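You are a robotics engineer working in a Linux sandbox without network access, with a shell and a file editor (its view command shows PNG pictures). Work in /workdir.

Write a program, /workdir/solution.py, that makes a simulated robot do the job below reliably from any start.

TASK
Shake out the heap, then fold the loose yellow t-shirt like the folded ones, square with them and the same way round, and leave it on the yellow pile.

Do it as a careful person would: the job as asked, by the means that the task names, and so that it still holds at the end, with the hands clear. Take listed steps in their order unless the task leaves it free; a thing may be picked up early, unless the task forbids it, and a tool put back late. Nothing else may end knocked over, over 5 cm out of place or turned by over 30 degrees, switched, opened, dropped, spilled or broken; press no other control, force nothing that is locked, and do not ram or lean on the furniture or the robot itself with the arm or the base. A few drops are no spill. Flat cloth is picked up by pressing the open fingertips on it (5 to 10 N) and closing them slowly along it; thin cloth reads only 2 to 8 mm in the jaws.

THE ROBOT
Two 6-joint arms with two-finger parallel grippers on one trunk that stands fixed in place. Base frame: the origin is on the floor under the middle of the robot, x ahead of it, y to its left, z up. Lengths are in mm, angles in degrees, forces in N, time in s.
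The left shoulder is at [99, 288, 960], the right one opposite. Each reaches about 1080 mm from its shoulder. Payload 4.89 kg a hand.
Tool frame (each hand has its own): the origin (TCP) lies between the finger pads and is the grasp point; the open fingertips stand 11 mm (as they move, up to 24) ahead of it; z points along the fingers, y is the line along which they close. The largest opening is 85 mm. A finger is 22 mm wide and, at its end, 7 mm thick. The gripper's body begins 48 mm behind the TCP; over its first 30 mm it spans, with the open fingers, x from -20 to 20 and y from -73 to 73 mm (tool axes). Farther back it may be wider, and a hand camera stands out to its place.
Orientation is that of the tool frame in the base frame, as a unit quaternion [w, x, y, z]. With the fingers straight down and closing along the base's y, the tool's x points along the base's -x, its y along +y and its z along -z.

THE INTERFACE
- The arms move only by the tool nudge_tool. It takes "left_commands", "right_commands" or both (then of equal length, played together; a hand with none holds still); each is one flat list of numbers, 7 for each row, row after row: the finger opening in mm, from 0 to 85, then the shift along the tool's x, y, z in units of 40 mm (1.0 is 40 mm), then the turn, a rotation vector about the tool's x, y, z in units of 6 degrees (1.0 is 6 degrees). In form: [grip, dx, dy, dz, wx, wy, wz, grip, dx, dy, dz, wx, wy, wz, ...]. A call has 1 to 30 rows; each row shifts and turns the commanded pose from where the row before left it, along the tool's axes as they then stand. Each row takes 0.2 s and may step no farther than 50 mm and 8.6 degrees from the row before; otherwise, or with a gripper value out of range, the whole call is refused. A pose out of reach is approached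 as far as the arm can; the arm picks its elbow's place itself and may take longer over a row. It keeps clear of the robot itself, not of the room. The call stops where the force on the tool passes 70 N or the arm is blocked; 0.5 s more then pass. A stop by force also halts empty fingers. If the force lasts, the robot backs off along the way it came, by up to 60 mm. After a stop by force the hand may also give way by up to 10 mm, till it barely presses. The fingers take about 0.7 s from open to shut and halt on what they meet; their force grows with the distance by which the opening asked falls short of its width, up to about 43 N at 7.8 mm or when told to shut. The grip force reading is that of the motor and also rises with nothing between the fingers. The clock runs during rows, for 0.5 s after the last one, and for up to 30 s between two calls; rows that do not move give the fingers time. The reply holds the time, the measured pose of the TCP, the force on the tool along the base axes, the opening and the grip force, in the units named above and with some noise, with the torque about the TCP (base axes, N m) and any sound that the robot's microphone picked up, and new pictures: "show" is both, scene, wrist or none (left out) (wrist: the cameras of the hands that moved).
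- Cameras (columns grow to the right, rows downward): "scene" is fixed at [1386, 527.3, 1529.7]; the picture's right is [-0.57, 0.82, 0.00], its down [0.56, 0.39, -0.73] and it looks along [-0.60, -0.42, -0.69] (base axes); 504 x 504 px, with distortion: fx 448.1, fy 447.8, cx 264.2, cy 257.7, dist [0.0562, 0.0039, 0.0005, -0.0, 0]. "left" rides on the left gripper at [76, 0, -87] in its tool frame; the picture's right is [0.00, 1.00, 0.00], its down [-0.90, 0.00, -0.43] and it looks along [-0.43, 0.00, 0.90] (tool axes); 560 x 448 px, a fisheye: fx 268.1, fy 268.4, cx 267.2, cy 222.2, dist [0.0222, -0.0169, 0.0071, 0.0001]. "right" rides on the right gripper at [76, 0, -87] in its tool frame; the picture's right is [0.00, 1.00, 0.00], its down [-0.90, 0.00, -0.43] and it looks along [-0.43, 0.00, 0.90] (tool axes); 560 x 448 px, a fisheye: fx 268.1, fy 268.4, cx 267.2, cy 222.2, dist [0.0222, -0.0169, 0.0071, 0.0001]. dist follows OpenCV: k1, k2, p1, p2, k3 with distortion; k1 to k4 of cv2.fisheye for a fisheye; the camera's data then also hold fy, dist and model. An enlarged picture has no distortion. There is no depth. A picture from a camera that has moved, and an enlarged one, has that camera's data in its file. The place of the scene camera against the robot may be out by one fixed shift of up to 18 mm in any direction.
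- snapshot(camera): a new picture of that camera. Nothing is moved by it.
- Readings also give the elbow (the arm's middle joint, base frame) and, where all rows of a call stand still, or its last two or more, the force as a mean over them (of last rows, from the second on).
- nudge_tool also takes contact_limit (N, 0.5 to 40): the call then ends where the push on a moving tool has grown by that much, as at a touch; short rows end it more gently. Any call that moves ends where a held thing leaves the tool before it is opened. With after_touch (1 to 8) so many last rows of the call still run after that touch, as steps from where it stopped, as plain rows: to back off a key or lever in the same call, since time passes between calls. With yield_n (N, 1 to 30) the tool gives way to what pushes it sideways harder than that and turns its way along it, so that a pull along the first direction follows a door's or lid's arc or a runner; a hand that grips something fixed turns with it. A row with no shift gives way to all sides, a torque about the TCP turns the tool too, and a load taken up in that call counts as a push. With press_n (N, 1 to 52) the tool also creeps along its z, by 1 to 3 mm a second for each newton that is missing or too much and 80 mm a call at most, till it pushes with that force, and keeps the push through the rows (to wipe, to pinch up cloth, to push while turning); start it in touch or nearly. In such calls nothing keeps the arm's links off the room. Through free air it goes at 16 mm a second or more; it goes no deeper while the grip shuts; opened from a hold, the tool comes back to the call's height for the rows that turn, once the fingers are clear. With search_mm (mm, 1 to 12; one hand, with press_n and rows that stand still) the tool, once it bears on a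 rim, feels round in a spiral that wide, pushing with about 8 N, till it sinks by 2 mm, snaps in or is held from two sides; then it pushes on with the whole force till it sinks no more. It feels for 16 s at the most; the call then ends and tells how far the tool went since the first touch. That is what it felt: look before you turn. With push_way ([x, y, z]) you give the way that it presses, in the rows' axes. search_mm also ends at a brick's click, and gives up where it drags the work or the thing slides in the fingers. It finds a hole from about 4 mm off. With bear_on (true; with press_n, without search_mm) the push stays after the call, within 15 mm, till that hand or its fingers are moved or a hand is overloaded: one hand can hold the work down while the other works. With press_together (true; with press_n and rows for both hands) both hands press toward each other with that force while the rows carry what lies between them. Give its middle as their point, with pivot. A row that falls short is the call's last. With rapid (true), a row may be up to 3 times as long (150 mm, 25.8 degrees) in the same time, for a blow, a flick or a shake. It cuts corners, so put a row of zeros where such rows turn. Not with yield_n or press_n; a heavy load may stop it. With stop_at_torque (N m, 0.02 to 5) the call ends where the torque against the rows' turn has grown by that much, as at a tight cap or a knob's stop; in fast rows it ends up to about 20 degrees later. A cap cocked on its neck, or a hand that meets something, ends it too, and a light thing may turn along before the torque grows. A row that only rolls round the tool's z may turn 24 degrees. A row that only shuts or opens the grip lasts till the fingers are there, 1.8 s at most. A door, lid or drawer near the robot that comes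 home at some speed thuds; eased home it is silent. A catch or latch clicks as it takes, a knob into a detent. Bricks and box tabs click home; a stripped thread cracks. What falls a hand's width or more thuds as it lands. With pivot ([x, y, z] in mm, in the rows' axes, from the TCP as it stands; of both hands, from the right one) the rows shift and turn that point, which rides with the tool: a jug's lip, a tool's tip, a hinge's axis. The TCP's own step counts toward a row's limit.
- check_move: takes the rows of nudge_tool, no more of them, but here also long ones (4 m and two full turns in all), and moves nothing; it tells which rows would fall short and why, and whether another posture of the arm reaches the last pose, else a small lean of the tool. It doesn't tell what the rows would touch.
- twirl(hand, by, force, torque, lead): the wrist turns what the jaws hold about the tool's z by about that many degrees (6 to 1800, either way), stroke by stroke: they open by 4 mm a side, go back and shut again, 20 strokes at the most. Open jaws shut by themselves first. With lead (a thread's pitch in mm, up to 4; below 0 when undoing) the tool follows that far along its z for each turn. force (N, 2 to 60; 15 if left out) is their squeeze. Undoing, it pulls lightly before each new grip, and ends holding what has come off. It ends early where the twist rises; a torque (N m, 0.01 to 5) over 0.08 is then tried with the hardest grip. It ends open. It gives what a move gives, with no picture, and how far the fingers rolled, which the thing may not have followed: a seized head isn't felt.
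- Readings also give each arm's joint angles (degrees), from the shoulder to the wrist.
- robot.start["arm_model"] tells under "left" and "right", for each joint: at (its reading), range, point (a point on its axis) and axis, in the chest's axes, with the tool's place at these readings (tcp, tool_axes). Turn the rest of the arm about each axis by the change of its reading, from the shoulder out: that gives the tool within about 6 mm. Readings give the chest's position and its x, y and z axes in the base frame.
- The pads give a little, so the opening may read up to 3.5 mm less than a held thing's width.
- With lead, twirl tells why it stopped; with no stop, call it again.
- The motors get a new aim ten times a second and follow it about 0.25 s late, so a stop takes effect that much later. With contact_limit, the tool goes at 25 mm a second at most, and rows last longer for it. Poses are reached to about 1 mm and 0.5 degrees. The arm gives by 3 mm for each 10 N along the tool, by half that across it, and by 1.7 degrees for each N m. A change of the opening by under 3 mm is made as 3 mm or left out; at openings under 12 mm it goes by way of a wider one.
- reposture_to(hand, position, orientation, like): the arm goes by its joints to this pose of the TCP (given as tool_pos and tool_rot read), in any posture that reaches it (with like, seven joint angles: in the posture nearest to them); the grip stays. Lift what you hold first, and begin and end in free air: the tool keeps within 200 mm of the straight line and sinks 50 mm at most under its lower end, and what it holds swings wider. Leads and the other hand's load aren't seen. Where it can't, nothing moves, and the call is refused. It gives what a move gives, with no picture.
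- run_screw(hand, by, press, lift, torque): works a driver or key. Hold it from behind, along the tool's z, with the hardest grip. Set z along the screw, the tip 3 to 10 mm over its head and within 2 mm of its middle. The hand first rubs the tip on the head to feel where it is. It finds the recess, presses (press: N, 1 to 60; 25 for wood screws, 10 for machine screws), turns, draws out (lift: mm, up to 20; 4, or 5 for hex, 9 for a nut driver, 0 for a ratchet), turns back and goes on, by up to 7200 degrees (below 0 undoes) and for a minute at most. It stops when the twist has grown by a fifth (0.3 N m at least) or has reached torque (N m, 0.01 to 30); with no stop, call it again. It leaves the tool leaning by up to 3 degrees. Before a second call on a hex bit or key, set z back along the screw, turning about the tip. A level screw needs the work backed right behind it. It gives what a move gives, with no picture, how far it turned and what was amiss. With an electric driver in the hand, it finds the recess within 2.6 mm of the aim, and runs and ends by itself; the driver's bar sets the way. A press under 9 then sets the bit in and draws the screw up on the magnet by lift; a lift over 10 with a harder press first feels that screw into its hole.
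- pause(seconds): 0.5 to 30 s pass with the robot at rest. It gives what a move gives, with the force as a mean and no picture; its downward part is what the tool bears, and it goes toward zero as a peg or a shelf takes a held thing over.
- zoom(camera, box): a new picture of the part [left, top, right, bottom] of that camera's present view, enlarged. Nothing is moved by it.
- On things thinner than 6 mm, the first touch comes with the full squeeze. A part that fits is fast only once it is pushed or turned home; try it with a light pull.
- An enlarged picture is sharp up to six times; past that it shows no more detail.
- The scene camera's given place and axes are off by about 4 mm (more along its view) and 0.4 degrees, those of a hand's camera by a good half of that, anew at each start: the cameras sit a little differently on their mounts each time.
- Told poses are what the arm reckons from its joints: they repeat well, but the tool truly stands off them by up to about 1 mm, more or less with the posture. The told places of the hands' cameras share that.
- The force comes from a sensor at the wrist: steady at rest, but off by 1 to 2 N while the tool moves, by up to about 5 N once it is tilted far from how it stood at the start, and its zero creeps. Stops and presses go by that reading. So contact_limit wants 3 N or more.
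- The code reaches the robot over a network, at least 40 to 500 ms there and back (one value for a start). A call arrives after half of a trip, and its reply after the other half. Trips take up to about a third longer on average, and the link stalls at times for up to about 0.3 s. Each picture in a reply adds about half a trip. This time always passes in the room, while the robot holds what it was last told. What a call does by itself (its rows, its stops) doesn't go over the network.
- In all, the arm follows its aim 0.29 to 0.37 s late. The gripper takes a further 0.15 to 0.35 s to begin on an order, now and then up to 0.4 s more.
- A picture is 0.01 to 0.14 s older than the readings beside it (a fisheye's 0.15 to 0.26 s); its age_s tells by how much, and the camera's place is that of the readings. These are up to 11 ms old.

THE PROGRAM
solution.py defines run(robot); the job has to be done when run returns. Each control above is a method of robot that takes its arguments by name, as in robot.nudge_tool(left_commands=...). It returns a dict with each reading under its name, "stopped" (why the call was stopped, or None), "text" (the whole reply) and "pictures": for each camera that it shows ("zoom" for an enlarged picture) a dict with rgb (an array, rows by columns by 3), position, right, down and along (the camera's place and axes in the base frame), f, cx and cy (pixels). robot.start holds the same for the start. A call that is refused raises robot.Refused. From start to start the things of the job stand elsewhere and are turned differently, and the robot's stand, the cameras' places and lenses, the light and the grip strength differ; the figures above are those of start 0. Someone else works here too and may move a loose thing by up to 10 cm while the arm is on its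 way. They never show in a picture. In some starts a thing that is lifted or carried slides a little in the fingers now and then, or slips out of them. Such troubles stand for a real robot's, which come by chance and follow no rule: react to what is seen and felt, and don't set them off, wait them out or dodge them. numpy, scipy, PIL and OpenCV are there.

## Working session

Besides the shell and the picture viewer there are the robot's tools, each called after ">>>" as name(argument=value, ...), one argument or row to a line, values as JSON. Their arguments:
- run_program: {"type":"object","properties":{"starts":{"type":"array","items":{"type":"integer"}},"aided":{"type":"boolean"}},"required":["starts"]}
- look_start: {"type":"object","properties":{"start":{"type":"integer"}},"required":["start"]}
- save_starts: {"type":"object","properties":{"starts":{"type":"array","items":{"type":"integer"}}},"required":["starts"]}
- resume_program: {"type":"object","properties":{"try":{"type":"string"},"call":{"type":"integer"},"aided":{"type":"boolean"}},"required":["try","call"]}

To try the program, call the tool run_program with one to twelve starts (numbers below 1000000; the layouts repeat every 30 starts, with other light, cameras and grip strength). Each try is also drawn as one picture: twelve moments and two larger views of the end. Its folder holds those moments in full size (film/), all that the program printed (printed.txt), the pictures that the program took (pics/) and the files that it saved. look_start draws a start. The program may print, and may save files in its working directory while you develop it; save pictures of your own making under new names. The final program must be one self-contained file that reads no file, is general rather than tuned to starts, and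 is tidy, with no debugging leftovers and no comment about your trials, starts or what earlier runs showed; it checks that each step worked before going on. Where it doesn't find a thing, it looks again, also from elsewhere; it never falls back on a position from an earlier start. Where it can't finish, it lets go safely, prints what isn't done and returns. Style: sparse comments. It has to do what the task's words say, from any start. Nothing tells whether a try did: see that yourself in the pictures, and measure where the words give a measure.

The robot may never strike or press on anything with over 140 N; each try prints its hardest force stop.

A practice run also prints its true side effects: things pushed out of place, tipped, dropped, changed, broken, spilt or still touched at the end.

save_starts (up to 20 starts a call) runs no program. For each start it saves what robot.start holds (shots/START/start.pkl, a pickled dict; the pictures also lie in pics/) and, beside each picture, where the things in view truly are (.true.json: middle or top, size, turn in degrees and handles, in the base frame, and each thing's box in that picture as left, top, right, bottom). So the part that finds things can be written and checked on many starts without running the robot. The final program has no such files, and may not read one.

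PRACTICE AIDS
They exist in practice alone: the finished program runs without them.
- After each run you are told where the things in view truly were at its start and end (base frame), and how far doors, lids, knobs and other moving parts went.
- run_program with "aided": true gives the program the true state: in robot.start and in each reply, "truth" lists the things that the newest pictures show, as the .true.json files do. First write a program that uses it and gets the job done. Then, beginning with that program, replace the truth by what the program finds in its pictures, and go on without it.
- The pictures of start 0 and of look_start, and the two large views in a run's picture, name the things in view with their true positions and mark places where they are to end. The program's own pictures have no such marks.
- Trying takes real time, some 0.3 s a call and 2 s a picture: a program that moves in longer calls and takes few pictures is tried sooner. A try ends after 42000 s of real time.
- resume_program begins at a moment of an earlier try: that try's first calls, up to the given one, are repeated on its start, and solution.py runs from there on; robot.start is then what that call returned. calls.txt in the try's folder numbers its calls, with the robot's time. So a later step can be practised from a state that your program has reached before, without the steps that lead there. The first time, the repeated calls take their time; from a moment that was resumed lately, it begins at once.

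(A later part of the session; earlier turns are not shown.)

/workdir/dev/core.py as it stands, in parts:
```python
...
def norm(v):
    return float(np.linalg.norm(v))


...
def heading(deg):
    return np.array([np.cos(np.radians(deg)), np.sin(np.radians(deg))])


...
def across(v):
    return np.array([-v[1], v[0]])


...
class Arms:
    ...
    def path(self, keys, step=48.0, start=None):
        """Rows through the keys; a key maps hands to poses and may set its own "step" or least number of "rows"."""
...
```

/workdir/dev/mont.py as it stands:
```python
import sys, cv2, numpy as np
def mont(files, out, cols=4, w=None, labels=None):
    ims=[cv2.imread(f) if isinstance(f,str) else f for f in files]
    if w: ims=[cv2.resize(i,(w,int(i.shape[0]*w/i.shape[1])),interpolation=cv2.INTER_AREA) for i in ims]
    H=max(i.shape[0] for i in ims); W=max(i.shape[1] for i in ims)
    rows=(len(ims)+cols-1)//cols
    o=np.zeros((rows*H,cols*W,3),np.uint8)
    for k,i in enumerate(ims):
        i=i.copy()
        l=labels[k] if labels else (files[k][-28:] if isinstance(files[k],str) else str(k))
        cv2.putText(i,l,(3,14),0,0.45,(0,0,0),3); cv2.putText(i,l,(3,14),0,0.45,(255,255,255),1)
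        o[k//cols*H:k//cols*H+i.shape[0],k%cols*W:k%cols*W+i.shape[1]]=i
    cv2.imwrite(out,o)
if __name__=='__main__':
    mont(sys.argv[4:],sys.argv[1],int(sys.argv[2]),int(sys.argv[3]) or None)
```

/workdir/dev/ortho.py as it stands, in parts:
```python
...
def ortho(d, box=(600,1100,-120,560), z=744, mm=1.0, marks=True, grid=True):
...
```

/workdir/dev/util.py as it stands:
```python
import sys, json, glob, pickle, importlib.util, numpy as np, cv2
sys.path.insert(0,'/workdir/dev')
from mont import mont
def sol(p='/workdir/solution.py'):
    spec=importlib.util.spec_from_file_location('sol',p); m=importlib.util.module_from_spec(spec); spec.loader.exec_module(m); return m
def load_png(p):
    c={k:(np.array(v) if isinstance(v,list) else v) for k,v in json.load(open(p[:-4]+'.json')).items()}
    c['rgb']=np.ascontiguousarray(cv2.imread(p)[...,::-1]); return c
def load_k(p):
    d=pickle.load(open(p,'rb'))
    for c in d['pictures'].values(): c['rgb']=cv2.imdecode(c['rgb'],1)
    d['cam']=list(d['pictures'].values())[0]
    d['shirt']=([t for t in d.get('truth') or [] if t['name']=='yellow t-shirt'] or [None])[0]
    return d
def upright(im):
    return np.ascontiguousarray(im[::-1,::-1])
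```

View /workdir/view/a.png

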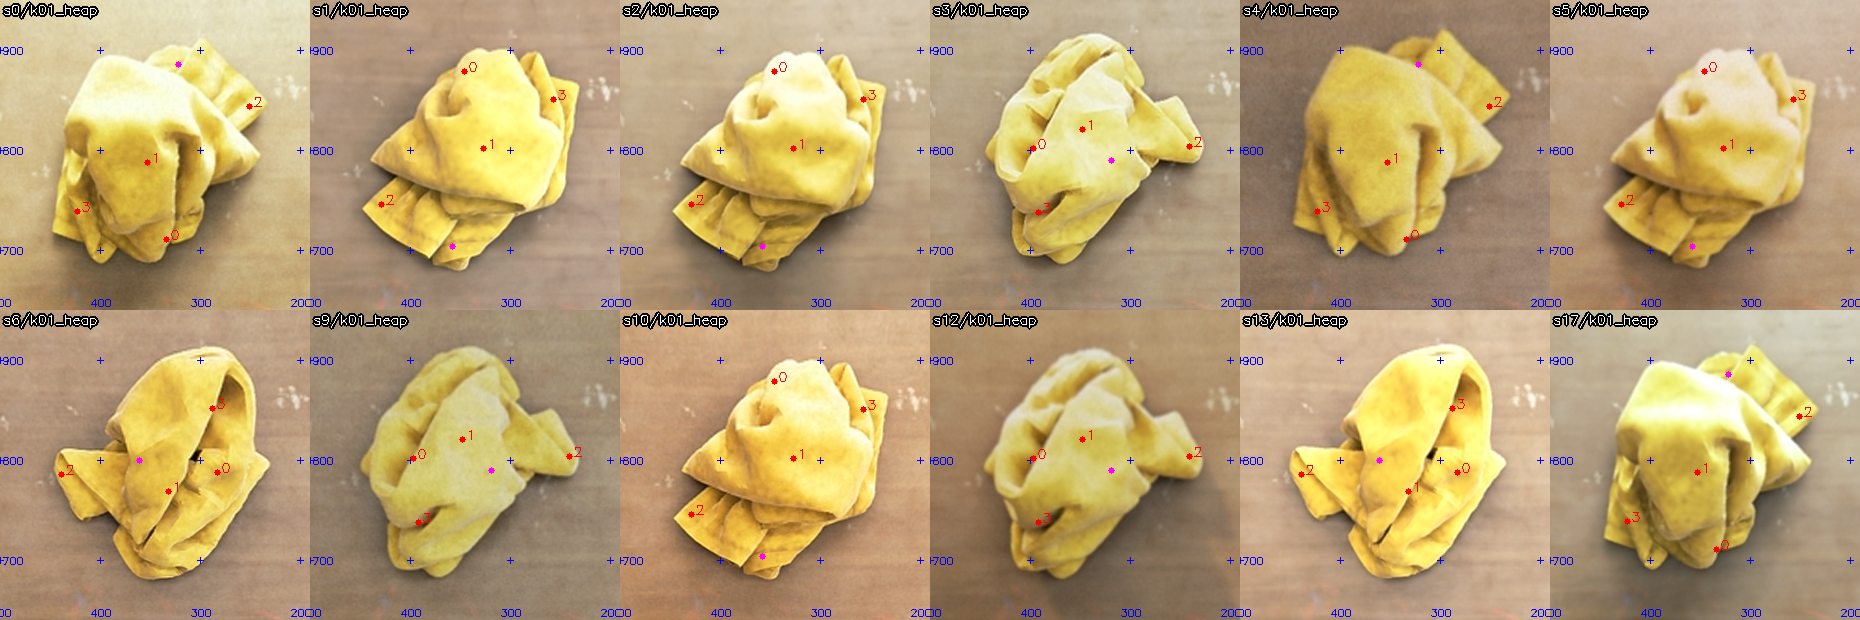

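```bash
cd /workdir; python3 - <<'EOF'
import sys, glob, json
sys.path.insert(0,'dev')
from util import *
S=sol()
for s in range(20):
    for f in sorted(glob.glob(f'shots/{s}/**/*.true.json',recursive=True)):
        T=json.load(open(f)); T=T if isinstance(T,list) else T.get('things',T)
        p=[t for t in T if 'pile' in t['name']]
        if p: break
    if s==0: print(T)
    print(s,[(t['name'],t.get('top'),t.get('size'),t.get('yaw')) for t in T if 'shirt' not in t['name'] or 'top' in t])
EOF
ls dev; ls shots/0 shots/0/pics; cat dev/mock.py
```

```text
[{'name': 'yellow pile', 'top': [856.0, -89.0, 808.0], 'size': [380.0, 240.0], 'yaw': -108.0}, {'name': 'yellow t-shirt', 'centre': [796.0, 349.0, 772.0], 'corners': [[692.0, 351.0, 751.0], [846.0, 235.0, 752.0], [905.0, 329.0, 745.0], [723.0, 446.0, 744.0]], 'top_z': 848.0, 'own_corners': [[711.0, 334.0, 742.0], [788.0, 353.0, 741.0], [844.0, 251.0, 741.0], [739.0, 423.0, 741.0]], 'lies_open': 0.2, 'neck': [886.0, 322.0, 742.0], 'box': [152, 188, 265, 304]}, {'name': 'folded yellow t-shirt', 'centre': [816.0, -196.0, 777.0], 'size': [189.0, 229.0, 21.0], 'yaw': -107.0, 'tilt': 0, 'foot_top_z': [767.0, 788.0], 'box': [-23, 202, 34, 294]}, {'name': 'folded yellow t-shirt', 'centre': [825.0, -195.0, 756.0], 'size': [189.0, 229.0, 21.0], 'yaw': -109.0, 'tilt': 0, 'foot_top_z': [744.0, 768.0], 'box': [-14, 201, 40, 291]}]
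0 [('yellow pile', [856.0, -89.0, 808.0], [380.0, 240.0], -108.0)]
1 [('yellow pile', [747.0, -98.0, 808.0], [380.0, 240.0], -82.0)]
2 [('yellow pile', [826.0, -170.0, 808.0], [380.0, 240.0], -104.0)]
3 [('yellow pile', [822.0, -82.0, 808.0], [380.0, 240.0], -99.0)]
4 [('yellow pile', [743.0, -160.0, 808.0], [380.0, 240.0], -83.0)]
5 [('yellow pile', [818.0, -157.0, 808.0], [380.0, 240.0], -109.0)]
6 [('yellow pile', [800.0, -196.0, 808.0], [380.0, 240.0], -75.0)]
7 [('yellow pile', [777.0, -160.0, 808.0], [380.0, 240.0], -64.0)]
8 [('yellow pile', [745.0, -111.0, 808.0], [380.0, 240.0], -58.0)]
9 [('yellow pile', [814.0, -112.0, 808.0], [380.0, 240.0], -83.0)]
10 [('yellow pile', [865.0, -150.0, 808.0], [380.0, 240.0], -112.0)]
11 [('yellow pile', [831.0, -182.0, 808.0], [380.0, 240.0], -114.0)]
12 [('yellow pile', [769.0, -183.0, 808.0], [380.0, 240.0], -73.0)]
13 [('yellow pile', [826.0, -174.0, 808.0], [380.0, 240.0], -93.0)]
14 [('yellow pile', [789.0, -183.0, 808.0], [380.0, 240.0], -93.0)]
15 [('yellow pile', [747.0, -135.0, 808.0], [380.0, 240.0], -58.0)]
16 [('yellow pile', [784.0, -146.0, 808.0], [380.0, 240.0], -75.0)]
17 [('yellow pile', [840.0, -179.0, 808.0], [380.0, 240.0], -104.0)]
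18 [('yellow pile', [743.0, -95.0, 808.0], [380.0, 240.0], -78.0)]
19 [('yellow pile', [804.0, -81.0, 808.0], [380.0, 240.0], -101.0)]
base.py
build.sh
core.py
dbg.py
exp.py
kin.py
kview.py
mock.py
mont.py
ortho.py
see.py
t.py
util.py
shots/0:
pics
start.pkl

shots/0/pics:
000_left.json
000_left.png
000_left.true.json
000_right.json
000_right.png
000_right.true.json
000_scene.json
000_scene.png
000_scene.true.json
"""Crude single-layer cloth + kinematic robot, to catch bugs and reach errors."""
import sys, os, pickle, time, importlib.util
import numpy as np, cv2, scipy.sparse as sp
from scipy.spatial.transform import Rotation as Rot
sys.path.insert(0,'/workdir/dev')
import core as C
HALF=np.array([(170,0),(170,290),(215,270),(262,370),(170,420),(70,450),(0,430)],float)
try:
    from shape import HALF
except ImportError: pass
OUT=np.vstack([HALF,HALF[::-1]*[-1,1]])
class Cloth:
    def __init__(s,h=20.):
        U,V=np.meshgrid(np.arange(-15,16)*h,np.arange(0,28)*h,indexing='ij')
        o=OUT.astype(np.float32)
        d=np.array([[cv2.pointPolygonTest(o,(float(u),float(v)),True) for u,v in zip(a,b)] for a,b in zip(U,V)])
        ins=d>-h*.55
        P=np.stack([U,V],-1)
        dense=np.vstack([np.linspace(a,b,60) for a,b in zip(OUT,np.roll(OUT,-1,0))])
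        for i,j in zip(*np.nonzero(ins&(d<h*.45))): P[i,j]=dense[np.argmin(np.linalg.norm(dense-P[i,j],axis=1))]
        idx=-np.ones(U.shape,int); idx[ins]=np.arange(ins.sum()); s.uv=P[ins]
        for c in OUT: s.uv[np.argmin(np.linalg.norm(s.uv-c,axis=1))]=c
        E=[];W=[]
        pad=np.pad(idx,2,constant_values=-1)
        for (a,b),w in (((1,0),1),((0,1),1),((1,1),.3),((1,-1),.3),((2,0),.004),((0,2),.004)):
            o2=pad[2+a:2+a+idx.shape[0],2+b:2+b+idx.shape[1]]; m=(idx>=0)&(o2>=0)
            E+=list(zip(idx[m],o2[m])); W+=[w]*m.sum()
        E=np.array(E); s.W=np.array(W)*4e5; n=len(s.uv)
        s.D=sp.csr_matrix((np.r_[np.ones(len(E)),-np.ones(len(E))],(np.r_[np.arange(len(E)),np.arange(len(E))],E.T.ravel())),shape=(len(E),n))
        s.L0=np.linalg.norm(s.D@s.uv,axis=1); s.DtW=(s.D.T@sp.diags(s.W)).tocsr(); s.K=(s.DtW@s.D).toarray()
        T=[]
        for i in range(idx.shape[0]-1):
            for j in range(idx.shape[1]-1):
                q=[k for k in (idx[i,j],idx[i+1,j],idx[i+1,j+1],idx[i,j+1]) if k>=0]
                if len(q)>=3: T.append(q[:3])
                if len(q)==4: T.append([q[0],q[2],q[3]])
        s.T=np.array(T); s.x=np.c_[s.uv,np.zeros(n)]; s.v=np.zeros((n,3)); s.pins={}; s.dt=0.01; s.factor(); s.lam=np.zeros((n,3)); s.rise=np.zeros(n)
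    def factor(s):
        A=s.K+np.eye(len(s.x))/s.dt**2
        for ids,_ in s.pins.values(): A[ids,ids]+=1e7
        s.Ai=np.linalg.inv(A).astype(np.float64)
    def step(s,tools,floor):
        dt=s.dt; y=s.x+dt*s.v*0.97+[0,0,-9810*dt*dt]; x=y+s.lam; zf=floor(s.x)
        for it in range(4):
            d=s.D@x; d*=(s.L0/np.sqrt((d*d).sum(1)+1e-9))[:,None]
            b=(y+s.lam)/dt**2+s.DtW@d
            for h,(ids,loc) in s.pins.items():
                p,R=tools[h]; b[ids]+=1e7*(p+loc@R.T)
            x=s.Ai@b
            nz=np.maximum(0,s.lam[:,2]+(zf-x[:,2])); t=s.lam[:,:2]-(x-s.x)[:,:2]
            t*=np.minimum(1,0.6*nz/(np.linalg.norm(t,axis=1)+1e-9))[:,None]
            new=np.c_[t,nz]; x=x+(new-s.lam); s.lam=new
        s.v=(x-s.x)/dt; s.x=x
        s.rise=np.maximum(s.rise*0.999,0); s.rise+=dt*(x[:,2]>zf+15)
def seg_dist(a,b,c,d):
    t=np.linspace(0,1,12)[:,None]
    return np.linalg.norm((a+t*(b-a))[:,None]-(c+t*(d-c))[None],axis=2).min()
class Robot:
    class Refused(Exception): pass
    def __init__(s,start,seed):
        s.rng=np.random.default_rng(seed)
        st=pickle.load(open(f'/workdir/shots/{start}/start.pkl','rb')); s.cams=st['pictures']
        import json
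        T=[t for c in ('scene','right') for t in json.load(open(f'/workdir/shots/{start}/pics/000_{c}.true.json'))['things']]
        t=T[0]; s.pile=(np.array(t['top'][:2])+112*C.heading(t['yaw']),t['yaw']+90)
        s.tools={h:(np.array(st[h+'_tool_pos']),C.DOWN.copy()) for h in C.HANDS}; s.g={h:85. for h in C.HANDS}; s.t=0; s.calls=0
        s.c=Cloth(); c=s.c; k=s.rng.integers(len(c.x)); c.x=c.x-c.x[k]+[800,340,1300]+s.rng.normal(0,1,c.x.shape)
        c.pins={'x':(np.array([k]),np.zeros((1,3)))}; c.factor()
        for z in np.r_[np.full(150,1300),np.linspace(1300,780,200)]: c.step({'x':(np.array([800,340,z]),np.eye(3))},s.floor)
        c.pins={}; c.factor()
        for i in range(60): c.step({},s.floor)
        s.start=s.reply(None,['scene','left','right']); s.film=[]
    def floor(s,x):
        on=(x[:,0]>597)&(x[:,0]<1400)&(x[:,1]>-580)&(x[:,1]<620)&(x[:,2]>715)
        d=x[:,:2]-s.pile[0]; a=C.heading(s.pile[1])
        pl=(abs(d@a)<115)&(abs(d@C.across(a))<95)&(x[:,2]>770)
        return np.where(pl,790,np.where(on,742,2.))
    def cam(s,name):
        c=dict(s.cams[name])
        if name!='scene':
            p,R=s.tools[name]; c.update(position=p+R@[76,0,-87],right=R@[0,1,0],down=R@[-.902,0,-.431],along=R@[-.431,0,.902])
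        return c
    def draw(s,c,shape):
        im=np.full(shape+(3,),(120,115,110),np.uint8)
        def poly(P,col,n=1):
            P=np.array(P,float)
            if n>1: P=np.vstack([np.linspace(a,b,n) for a,b in zip(P,np.roll(P,-1,0))])
            if n==1 and ((P-c['position'])@c['along']).min()<15: return
            if n>1: P=P[(P-c['position'])@c['along']>15]
            if len(P)>2: cv2.fillPoly(im,[np.clip(C.project(c,P)*16,-1e6,1e6).astype(np.int32)],col,cv2.LINE_8,4)
        poly([(597,-580,740),(1400,-580,740),(1400,620,740),(597,620,740)],(165,125,95),30)
        m,a=s.pile[0],C.heading(s.pile[1]); b=C.across(a)
        def rect(l,w,z): return [(*(m+i*l*a+j*w*b),z) for i,j in ((1,1),(1,-1),(-1,-1),(-1,1))]
        poly(rect(130,110,746),(130,130,135),8)
        for z in (750,765,778): poly(rect(112,94,z),(225,190,45),8)
        for r,o,col in ((42,(0,0),(115,95,85)),(30,(8,-8),(240,235,235))): poly([(*(m+o[0]*a+o[1]*b+r*C.heading(t)),788) for t in range(0,360,20)],col)
        cl=s.c; P=cl.x[cl.T]; N=np.cross(P[:,1]-P[:,0],P[:,2]-P[:,0]); N/=np.linalg.norm(N,axis=1,keepdims=True)+1e-9
        mid=P.mean(1); uv=cl.uv[cl.T].mean(1); fr=((c['position']-mid)*N).sum(1)>0; pr=np.linalg.norm(uv-[0,OUT[:,1].max()-115],axis=1)
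        for k in np.argsort(np.round(mid[:,2]/6)*100+cl.rise[cl.T].mean(1)):
            col=(240,235,235) if fr[k] and pr[k]<28 else (115,95,85) if fr[k] and pr[k]<42 else (225,190,45)
            poly(P[k],tuple(float(v)*(0.75+0.25*abs(N[k,2])) for v in col))
        return cv2.GaussianBlur(im,(3,3),0)
    def reply(s,stopped,cams=()):
        r=dict(stopped=stopped,text='',time=round(s.t,1),pictures={})
        for h,(p,R) in s.tools.items():
            x,y,z,w=Rot.from_matrix(R).as_quat(); held=h in s.c.pins
            r.update({h+'_tool_pos':p.round(1).tolist(),h+'_tool_rot':[w,x,y,z],h+'_ft_force':[0,0,0.],h+'_finger_gap':max(s.g[h],5. if held else 0),h+'_grip_force':28.})
        for n in cams:
            c=s.cam(n); c['rgb']=s.draw(c,s.cams[n]['rgb'].shape[:2]); r['pictures'][n]=c
        x=s.c.x; near=lambda u:x[np.argmin(np.linalg.norm(s.c.uv-u,axis=1))].round().tolist(); su=HALF[np.argmax(HALF[:,0])]
        r['truth']=[dict(name='yellow t-shirt',own_corners=[near(HALF[0]*[-1,1]),near(HALF[0]),near(su),near(su*[-1,1])],neck=near(HALF[-1]),lies_open=0,top_z=x[:,2].max().round(),centre=x.mean(0).tolist())]
        return r
    def snapshot(s,camera): s.t+=.4; return s.reply(None,[camera])
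    def zoom(s,camera,box):
        s.t+=.4; c=s.cam(camera); l,t,r,b=box
        u=(np.array([l,r,l,r,l,r,(l+r)/2,(l+r)/2])-c['cx'])/c['f']; v=(np.array([t,t,b,b,(t+b)/2,(t+b)/2,t,b])-c['cy'])/c['f']
        if camera!='scene': q=np.hypot(u,v); u,v=u*np.tan(q)/q,v*np.tan(q)/q
        f=(560 if camera!='scene' else 504)/max(np.ptp(u),np.ptp(v))
        z={k:c[k] for k in('position','right','down','along')}; z.update(f=f,cx=-u.min()*f,cy=-v.min()*f)
        z['rgb']=s.draw(z,(int(np.ptp(v)*f),int(np.ptp(u)*f))); o=s.reply(None); o['pictures']={'zoom':z}; return o
    def pause(s,seconds):
        for i in range(int(seconds*100)): s.c.step(s.tools,s.floor)
        s.t+=seconds; return s.reply(None)
    def warn(s,*a): print('WARN t=%.1f'%s.t,*a)
    def nudge_tool(s,left_commands=None,right_commands=None,show=None,rapid=False,contact_limit=None,press_n=None,**kw):
        cmd={h:np.reshape(c,(-1,7)) for h,c in (('left',left_commands),('right',right_commands)) if c is not None}
        n=len(list(cmd.values())[0]); assert 1<=n<=30 and all(len(c)==n for c in cmd.values()); k=3 if rapid else 1; s.calls+=1
        assert not(rapid and press_n)
        for c in cmd.values():
            assert np.linalg.norm(c[:,1:4],axis=1).max()*40<=50*k and np.linalg.norm(c[:,4:],axis=1).max()*6<=8.6*k and c[:,0].min()>=0 and c[:,0].max()<=85,c
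        stop=None; said=set()
        def warn(key,*a):
            if key not in said: said.add(key); s.warn(key,*a)
        for i in range(n):
            old=dict(s.tools)
            for h,c in cmd.items():
                p,R=old[h]; g=c[i,0]; tipz=(p+C.tip_length(s.g[h])*R[:,2])
                if g<15 and s.g[h]>=15: s.wide=getattr(s,'wide',{}); 
                if g>=s.g[h] and g>15: s.__dict__.setdefault('wide',{})[h]=g
                if g<10 and s.g[h]>=10:
                    loc=(s.c.x-p)@R; w=s.wide.get(h,85)
                    m=np.nonzero((abs(loc[:,0])<16)&(abs(loc[:,1])<w/2+8)&(loc[:,2]<36)&(loc[:,2]>-30))[0]
                    if len(m):
                        l=loc[m]; l[:,2]=np.minimum(l[:,2],20)-np.maximum(0,15-abs(l[:,1]))*.5; l[:,1]*=.3; s.c.pins[h]=(m,l); s.c.factor()
                if g>15 and h in s.c.pins: del s.c.pins[h]; s.c.factor()
                s.g[h]=g
            for j in range(20):
                for h,c in cmd.items():
                    p,R=old[h]; f=(j+1)/20; s.tools[h]=(p+R@c[i,1:4]*40*f,R@cv2.Rodrigues(np.radians(c[i,4:]*6*f))[0])
                if s.c.pins or abs(s.c.v).max()>8: s.c.step(s.tools,s.floor)
            s.t+=.2; L={}
            for h,(p,R) in s.tools.items():
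                lean=C.unit(R[:2,2])*np.degrees(np.arccos(np.clip(-R[2,2],-1,1))); rest=C.frame(C.pose((0,0),0,0,lean)).T@R
                q=C.pose(p,p[2],-C.azimuth(rest[:2,0]),lean); d,j6,line=C.arm_shape(h,q); cam=p+R@[76,0,-87]; L[h]=(line,cam)
                if d>812 or d<200: warn('reach '+h,round(d),q.round())
                if abs(j6)>165: warn('j6 '+h,round(j6),q.round())
                e=C.unit((line[3]-C.ARM_BASE[h])[:2])
                if abs(R[:2,2]@C.across(e))>.93: warn('singular '+h,q.round())
                if cam[2]<775 and cam[0]>570: warn('camera low '+h,q.round())
                tip=p+C.tip_length(s.g[h])*R[:,2]; fl=s.floor(np.array([[*tip[:2],800.]]))[0]-2
                if contact_limit and h in cmd and tip[2]<fl: s.tools[h]=(p+[0,0,fl-tip[2]],R); stop='stopped: the force on the tool changed by as much as was asked'
                elif tip[2]<fl-5: warn('below surface '+h,tip.round())
            if contact_limit and len(s.c.pins)==2:
                (a,_),(b,_)=s.c.pins.values()
                if np.linalg.norm(s.c.x[a].mean(0)-s.c.x[b].mean(0))>np.linalg.norm(s.c.uv[a].mean(0)-s.c.uv[b].mean(0)): stop='stopped: the force on the tool changed by as much as was asked'
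            rad=(55,58,58,50,28); segs={h:[(l[k]+(l[1]-l[0])*.25*(k==0),l[k+1]) for k in range(4)]+[(cam,cam)] for h,(l,cam) in L.items()}
            gap=min(seg_dist(*a,*b)-ra-rb for a,ra in zip(segs['left'],rad) for b,rb in zip(segs['right'],rad))
            if gap<15: warn('arms close',round(gap),s.tools['left'][0].round(),s.tools['right'][0].round())
            if stop: break
        for j in range(80):
            if s.c.pins or abs(s.c.v).max()>8: s.c.step(s.tools,s.floor)
        s.t+=.9
        top=dict(position=np.array([300,150,1900.]),right=np.array([0,-1,0.]),down=C.unit([-1,0,-.4]),along=C.unit([.4,0,-1]),f=260,cx=140,cy=110)
        im=s.draw(top,(200,280))
        for h,(p,R) in s.tools.items(): cv2.line(im,*[tuple(C.project(top,v).astype(int)) for v in (p,p-200*R[:,2])],(255,0,0) if h=='left' else (0,0,255),2)
        s.film.append((s.t,im[...,::-1]))
        return s.reply(stop,{'both':['scene',*cmd],'scene':['scene'],'wrist':list(cmd)}.get(show,()))
if __name__=='__main__':
    from mont import mont
    start,seed=int(sys.argv[1]),int(sys.argv[2]); d=f'/workdir/mockrun/{seed}'; os.system(f'rm -rf {d}; mkdir -p {d}'); os.chdir(d)
    spec=importlib.util.spec_from_file_location('sol','/workdir/solution.py'); m=importlib.util.module_from_spec(spec); spec.loader.exec_module(m)
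    r=Robot(start,seed); t=time.time()
    try: m.run(r)
    finally:
        print('sim %.0f s, %d calls, real %.0f'%(r.t,r.calls,time.time()-t)); mont([f for _,f in r.film],'film.png',7,230,['%.0f'%t for t,_ in r.film])
```

```bash
cd /workdir; python3 - <<'EOF'
import sys, glob, json
sys.path.insert(0,'dev')
from util import *
S=sol()
for s in range(20):
    T=[t for f in sorted(glob.glob(f'shots/{s}/pics/*.true.json')) for t in json.load(open(f))['things'] if t['name'].startswith('folded')]
    t=max(T,key=lambda t:t['centre'][2]); b=min(T,key=lambda t:t['centre'][2]); c=np.array(t['centre'][:2]); a=S.heading(t['yaw']+90); l=S.across(a)
    d=lambda p:round(S.norm(p-[60,420]))
    print(s,c,t['yaw']+90,'low',np.array(b['centre'][:2])-c,b['yaw']-t['yaw'],'farleft',d(c+78*a+72*l),'nearright',d(c-90*a-72*l),'nearleft',d(c-90*a+72*l),'ymax',round(max((c+i*130*a+110*l)[1] for i in(-1,1))),'xnear',round(min((c-115*a+i*95*l)[0] for i in(-1,1))))
EOF
python3 dev/mont.py view/a.png 2 700 start0/pics/000_scene.png start0/pics/000_right.png
```

```text
0 [ 816. -196.] -17.0 low [9. 1.] -2.0 farleft 1025 nearright 925 nearleft 865 ymax -53 xnear 678
1 [ 759. -213.] 10.0 low [11. 12.] -3.0 farleft 940 nearright 952 nearleft 831 ymax -82 xnear 629
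2 [ 793. -280.] -13.0 low [10.  0.] -3.0 farleft 1049 nearright 979 nearleft 900 ymax -144 xnear 660Traceback (most recent call last):
  File "<stdin>", line 7, in <module>
ValueError: max() iterable argument is empty
```

View /workdir/view/a.png

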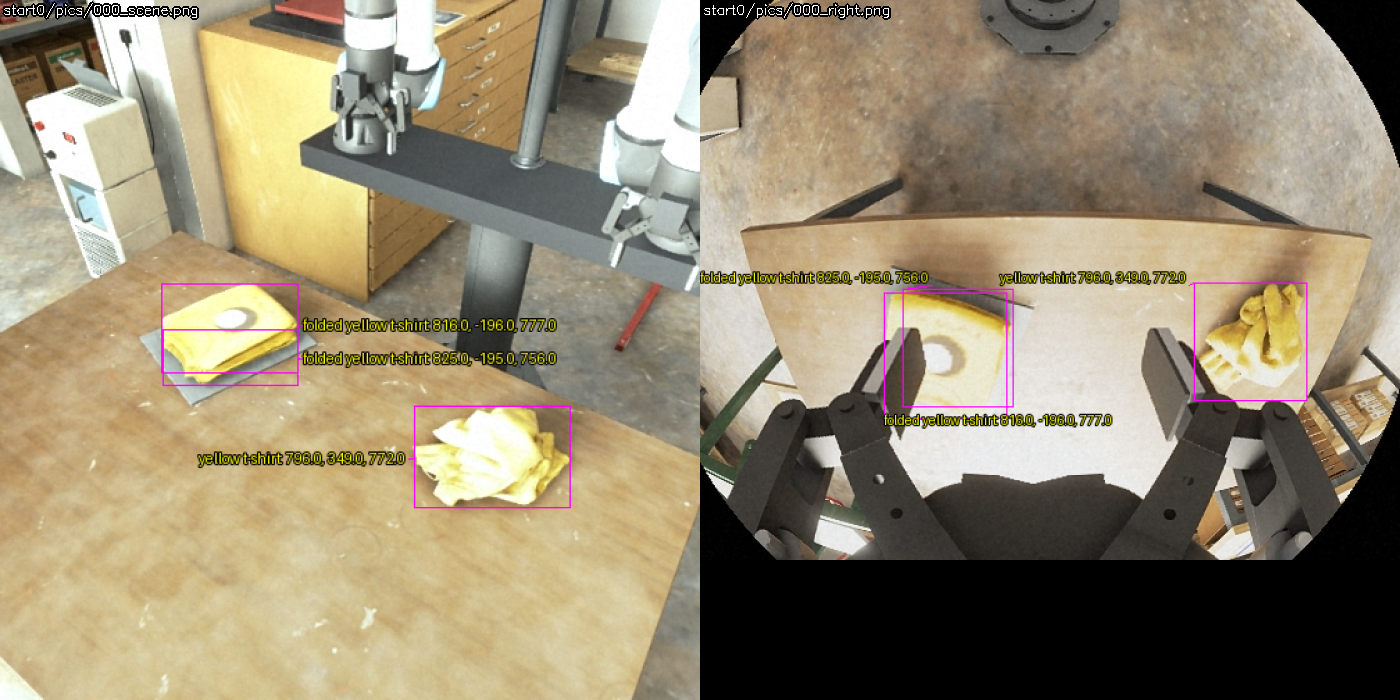

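```bash
cd /workdir; python3 - <<'EOF'
import sys, glob, json
sys.path.insert(0,'dev')
from util import *
S=sol()
for s in range(20):
    T=[t for f in sorted(glob.glob(f'shots/{s}/pics/*.true.json')) for t in json.load(open(f))['things']]
    F=[t for t in T if t['name'].startswith('folded')]; p=T[0]
    est=np.array(p['top'][:2])+114*S.heading(p['yaw']); yaw=p['yaw']; extra=''
    c=est
    if F:
        t=max(F,key=lambda t:t['centre'][2]); b=min(F,key=lambda t:t['centre'][2]); c=np.array(t['centre'][:2]); yaw=t['yaw']
        extra=('low',np.array(b['centre'][:2])-c,b['yaw']-t['yaw'],'est',(est-c).round())
    a=S.heading(yaw+90); l=S.across(a)
    d=lambda p:round(S.norm(p-[60,420]))
    print(s,c.round(),yaw+90,'farleft',d(c+78*a+72*l),'nearright',d(c-90*a-72*l),'nearleft',d(c-90*a+72*l),'ymax',round(max((c+i*130*a+110*l)[1] for i in(-1,1))),'xnear',round(min((c-115*a+i*95*l)[0] for i in(-1,1))),*extra)
EOF
```

```text
0 [ 816. -196.] -17.0 farleft 1025 nearright 925 nearleft 865 ymax -53 xnear 678 low [9. 1.] -2.0 est [ 5. -1.]
1 [ 759. -213.] 10.0 farleft 940 nearright 952 nearleft 831 ymax -82 xnear 629 low [11. 12.] -3.0 est [4. 2.]
2 [ 793. -280.] -13.0 farleft 1049 nearright 979 nearleft 900 ymax -144 xnear 660 low [10.  0.] -3.0 est [ 5. -1.]
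3 [ 804. -195.] -9.0 farleft 1001 nearright 931 nearleft 851 ymax -66 xnear 676
4 [ 752. -274.] 8.0 farleft 975 nearright 990 nearleft 869 ymax -147 xnear 625 low [0. 0.] 0.0 est [5. 1.]
5 [ 776. -264.] -18.0 farleft 1034 nearright 946 nearleft 878 ymax -119 xnear 637 low [9. 1.] -2.0 est [ 5. -1.]
6 [ 825. -308.] 16.0 farleft 1039 nearright 1079 nearleft 949 ymax -166 xnear 688 low [0. 0.] 0.0 est [5. 2.]
7 [ 822. -266.] 27.0 farleft 991 nearright 1066 nearleft 928 ymax -109 xnear 676 low [7. 5.] -2.0 est [5. 4.]
8 [ 801. -211.] 33.0 farleft 931 nearright 1022 nearleft 881 ymax -48 xnear 653 low [5. 5.] -3.0 est [4. 3.]
9 [ 828. -225.] 7.0 farleft 1009 nearright 1001 nearleft 889 ymax -100 xnear 702
10 [ 818. -254.] -20.0 farleft 1065 nearright 962 nearleft 905 ymax -106 xnear 677 low [9. 3.] -3.0 est [ 4. -2.]
11 [ 780. -285.] -22.0 farleft 1057 nearright 957 nearleft 898 ymax -134 xnear 638 low [0. 0.] 0.0 est [ 5. -1.]
12 [ 802. -292.] 17.0 farleft 1009 nearright 1054 nearleft 923 ymax -149 xnear 665
13 [ 820. -288.] -3.0 farleft 1057 nearright 1022 nearleft 923 ymax -171 xnear 700
14 [ 779. -298.] -2.0 farleft 1030 nearright 1006 nearleft 901 ymax -184 xnear 661 low [10.  2.] -2.0 est [4. 1.]
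15 [ 803. -235.] 33.0 farleft 947 nearright 1041 nearleft 899 ymax -72 xnear 655 low [5. 5.] -3.0 est [4. 3.]
16 [ 809. -258.] 16.0 farleft 996 nearright 1030 nearleft 902 ymax -116 xnear 672 low [ 9. 12.] -2.0 est [5. 2.]
17 [ 812. -290.] -14.0 farleft 1072 nearright 997 nearleft 921 ymax -151 xnear 678
18 [ 761. -208.] 13.0 farleft 933 nearright 955 nearleft 831 ymax -72 xnear 628 low [10. 12.] -2.0 est [6. 1.]
19 [ 776. -193.] -10.0 farleft 978 nearright 908 nearleft 829 ymax -62 xnear 646 low [10. -2.] -3.0 est [6. 0.]
```

```bash
cd /workdir; python3 - <<'EOF'
import sys
sys.path.insert(0,'dev')
from ortho import *
ims=[]
for f,box in (('runs/007_start4/k13_diag.pkl',(640,1060,-70,480)),('runs/007_start17/k11_diag.pkl',(640,1060,-70,480)),('runs/007_start9/k19_near.pkl',(560,980,-30,520)),('runs/007_start2/k13_diag.pkl',(640,1060,-70,480))):
    im,P=ortho(load_k(f),box,z=743,mm=0.625); 
    g=cv2.cvtColor(im,cv2.COLOR_BGR2GRAY).astype(np.float32); d=g-cv2.GaussianBlur(g,(0,0),8)
    ims.append(np.clip(im+1.2*d[...,None],0,255).astype(np.uint8))
mont(ims,'view/a.png',2,None,list('abcd'))
EOF
for s in 1 2 3 5 6 12 17; do grep -h "flat \|near " runs/007_start$s/log.txt | head -1; done
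```

```text
PIC 18 flat t=None ([[555, 383, 2], [533, 375, 15], [500, 194, 3], [562, 86, 1]], [619.0, 104.0, 31.0], 0.23, 83.0)
PIC 18 flat t=None ([[588, 366, 544], [656, 397, 742], [889, 212, 754], [585, 53, 579]], [690.0, 43.0, 742.0], 0.55, 764.0)
PIC 18 flat t=None ([[690, 292, 2], [520, 200, 2], [481, 215, 12], [793, 132, 6]], [677.0, 170.0, 44.0], 0.31, 57.0)
PIC 16 flat t=None ([[770, 268, 2], [567, 254, 1], [524, 170, 14], [708, 3, 9]], [632.0, 92.0, 9.0], 0.3, 56.0)
PIC 18 flat t=None ([[804, 376, 2], [578, 270, 2], [557, 189, 1], [738, 84, 1]], [623.0, 94.0, 12.0], 0.42, 55.0)
PIC 16 flat t=None ([[788, 338, 17], [628, 395, 2], [522, 176, 2], [705, 67, 7]], [617.0, 92.0, 20.0], 0.47, 46.0)
PIC 16 flat t=None ([[576, 360, 552], [702, 454, 742], [901, 229, 751], [588, 84, 589]], [700.0, 68.0, 742.0], 0.57, 767.0)
```

View /workdir/view/a.png

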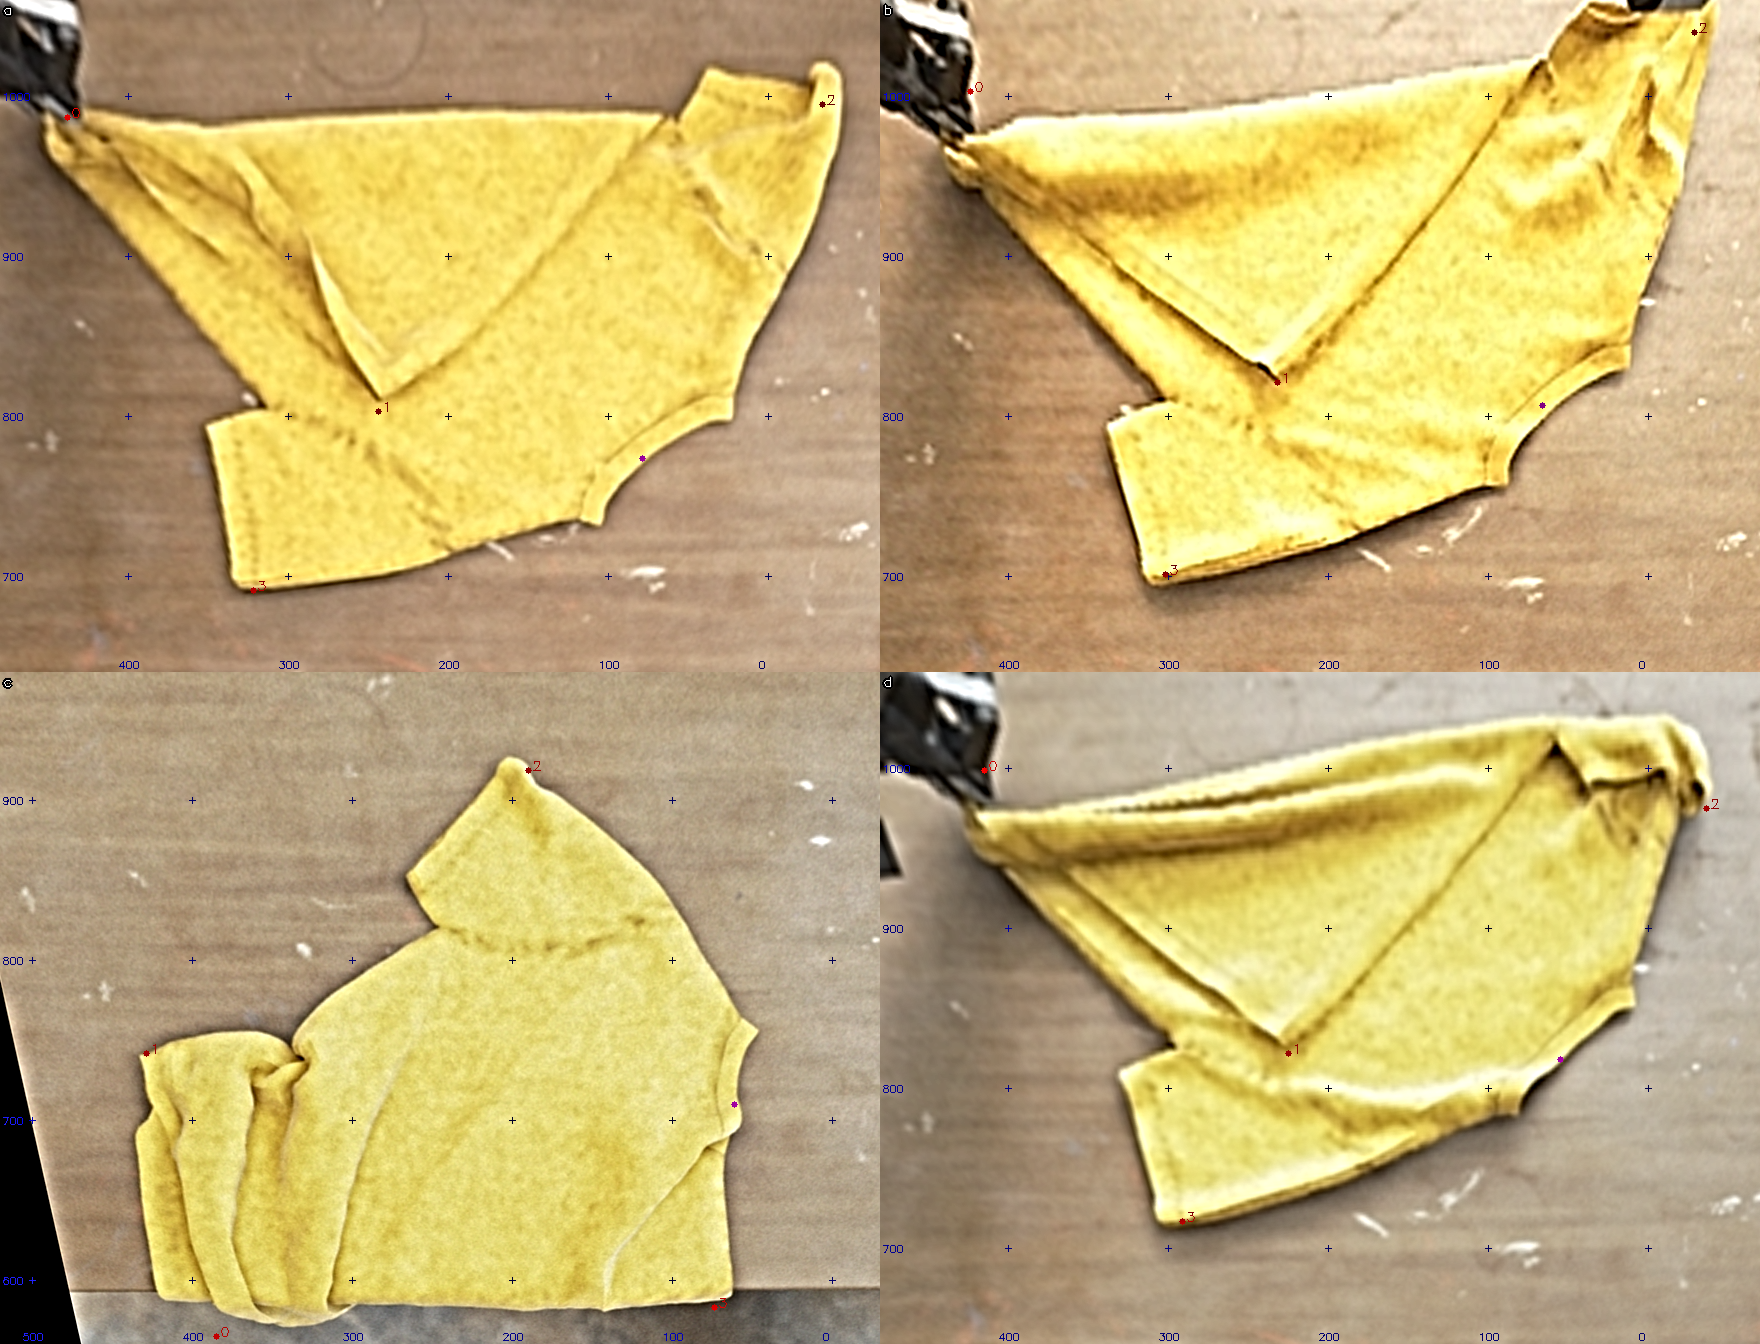

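```bash
cd /workdir; python3 - <<'EOF'
import sys
sys.path.insert(0,'dev')
from ortho import *
ims=[];labs=[]
for s in [1,2,3,4,5,6,9,10,12,13,17]:
    f=sorted(glob.glob(f'runs/007_start{s}/k*_trail.pkl'))[0]
    ims.append(ortho(load_k(f),(590,930,90,620),mm=1.2)[0]); labs.append(str(s))
im=load_k('runs/007_start0/k13_shaken.pkl')['cam']['rgb'][0:283,100:441,::-1].copy()
ims.append(im); labs.append('s0 hem hold')
mont(ims,'view/a.png',4,None,labs)
EOF
```

```text
(no output)
```

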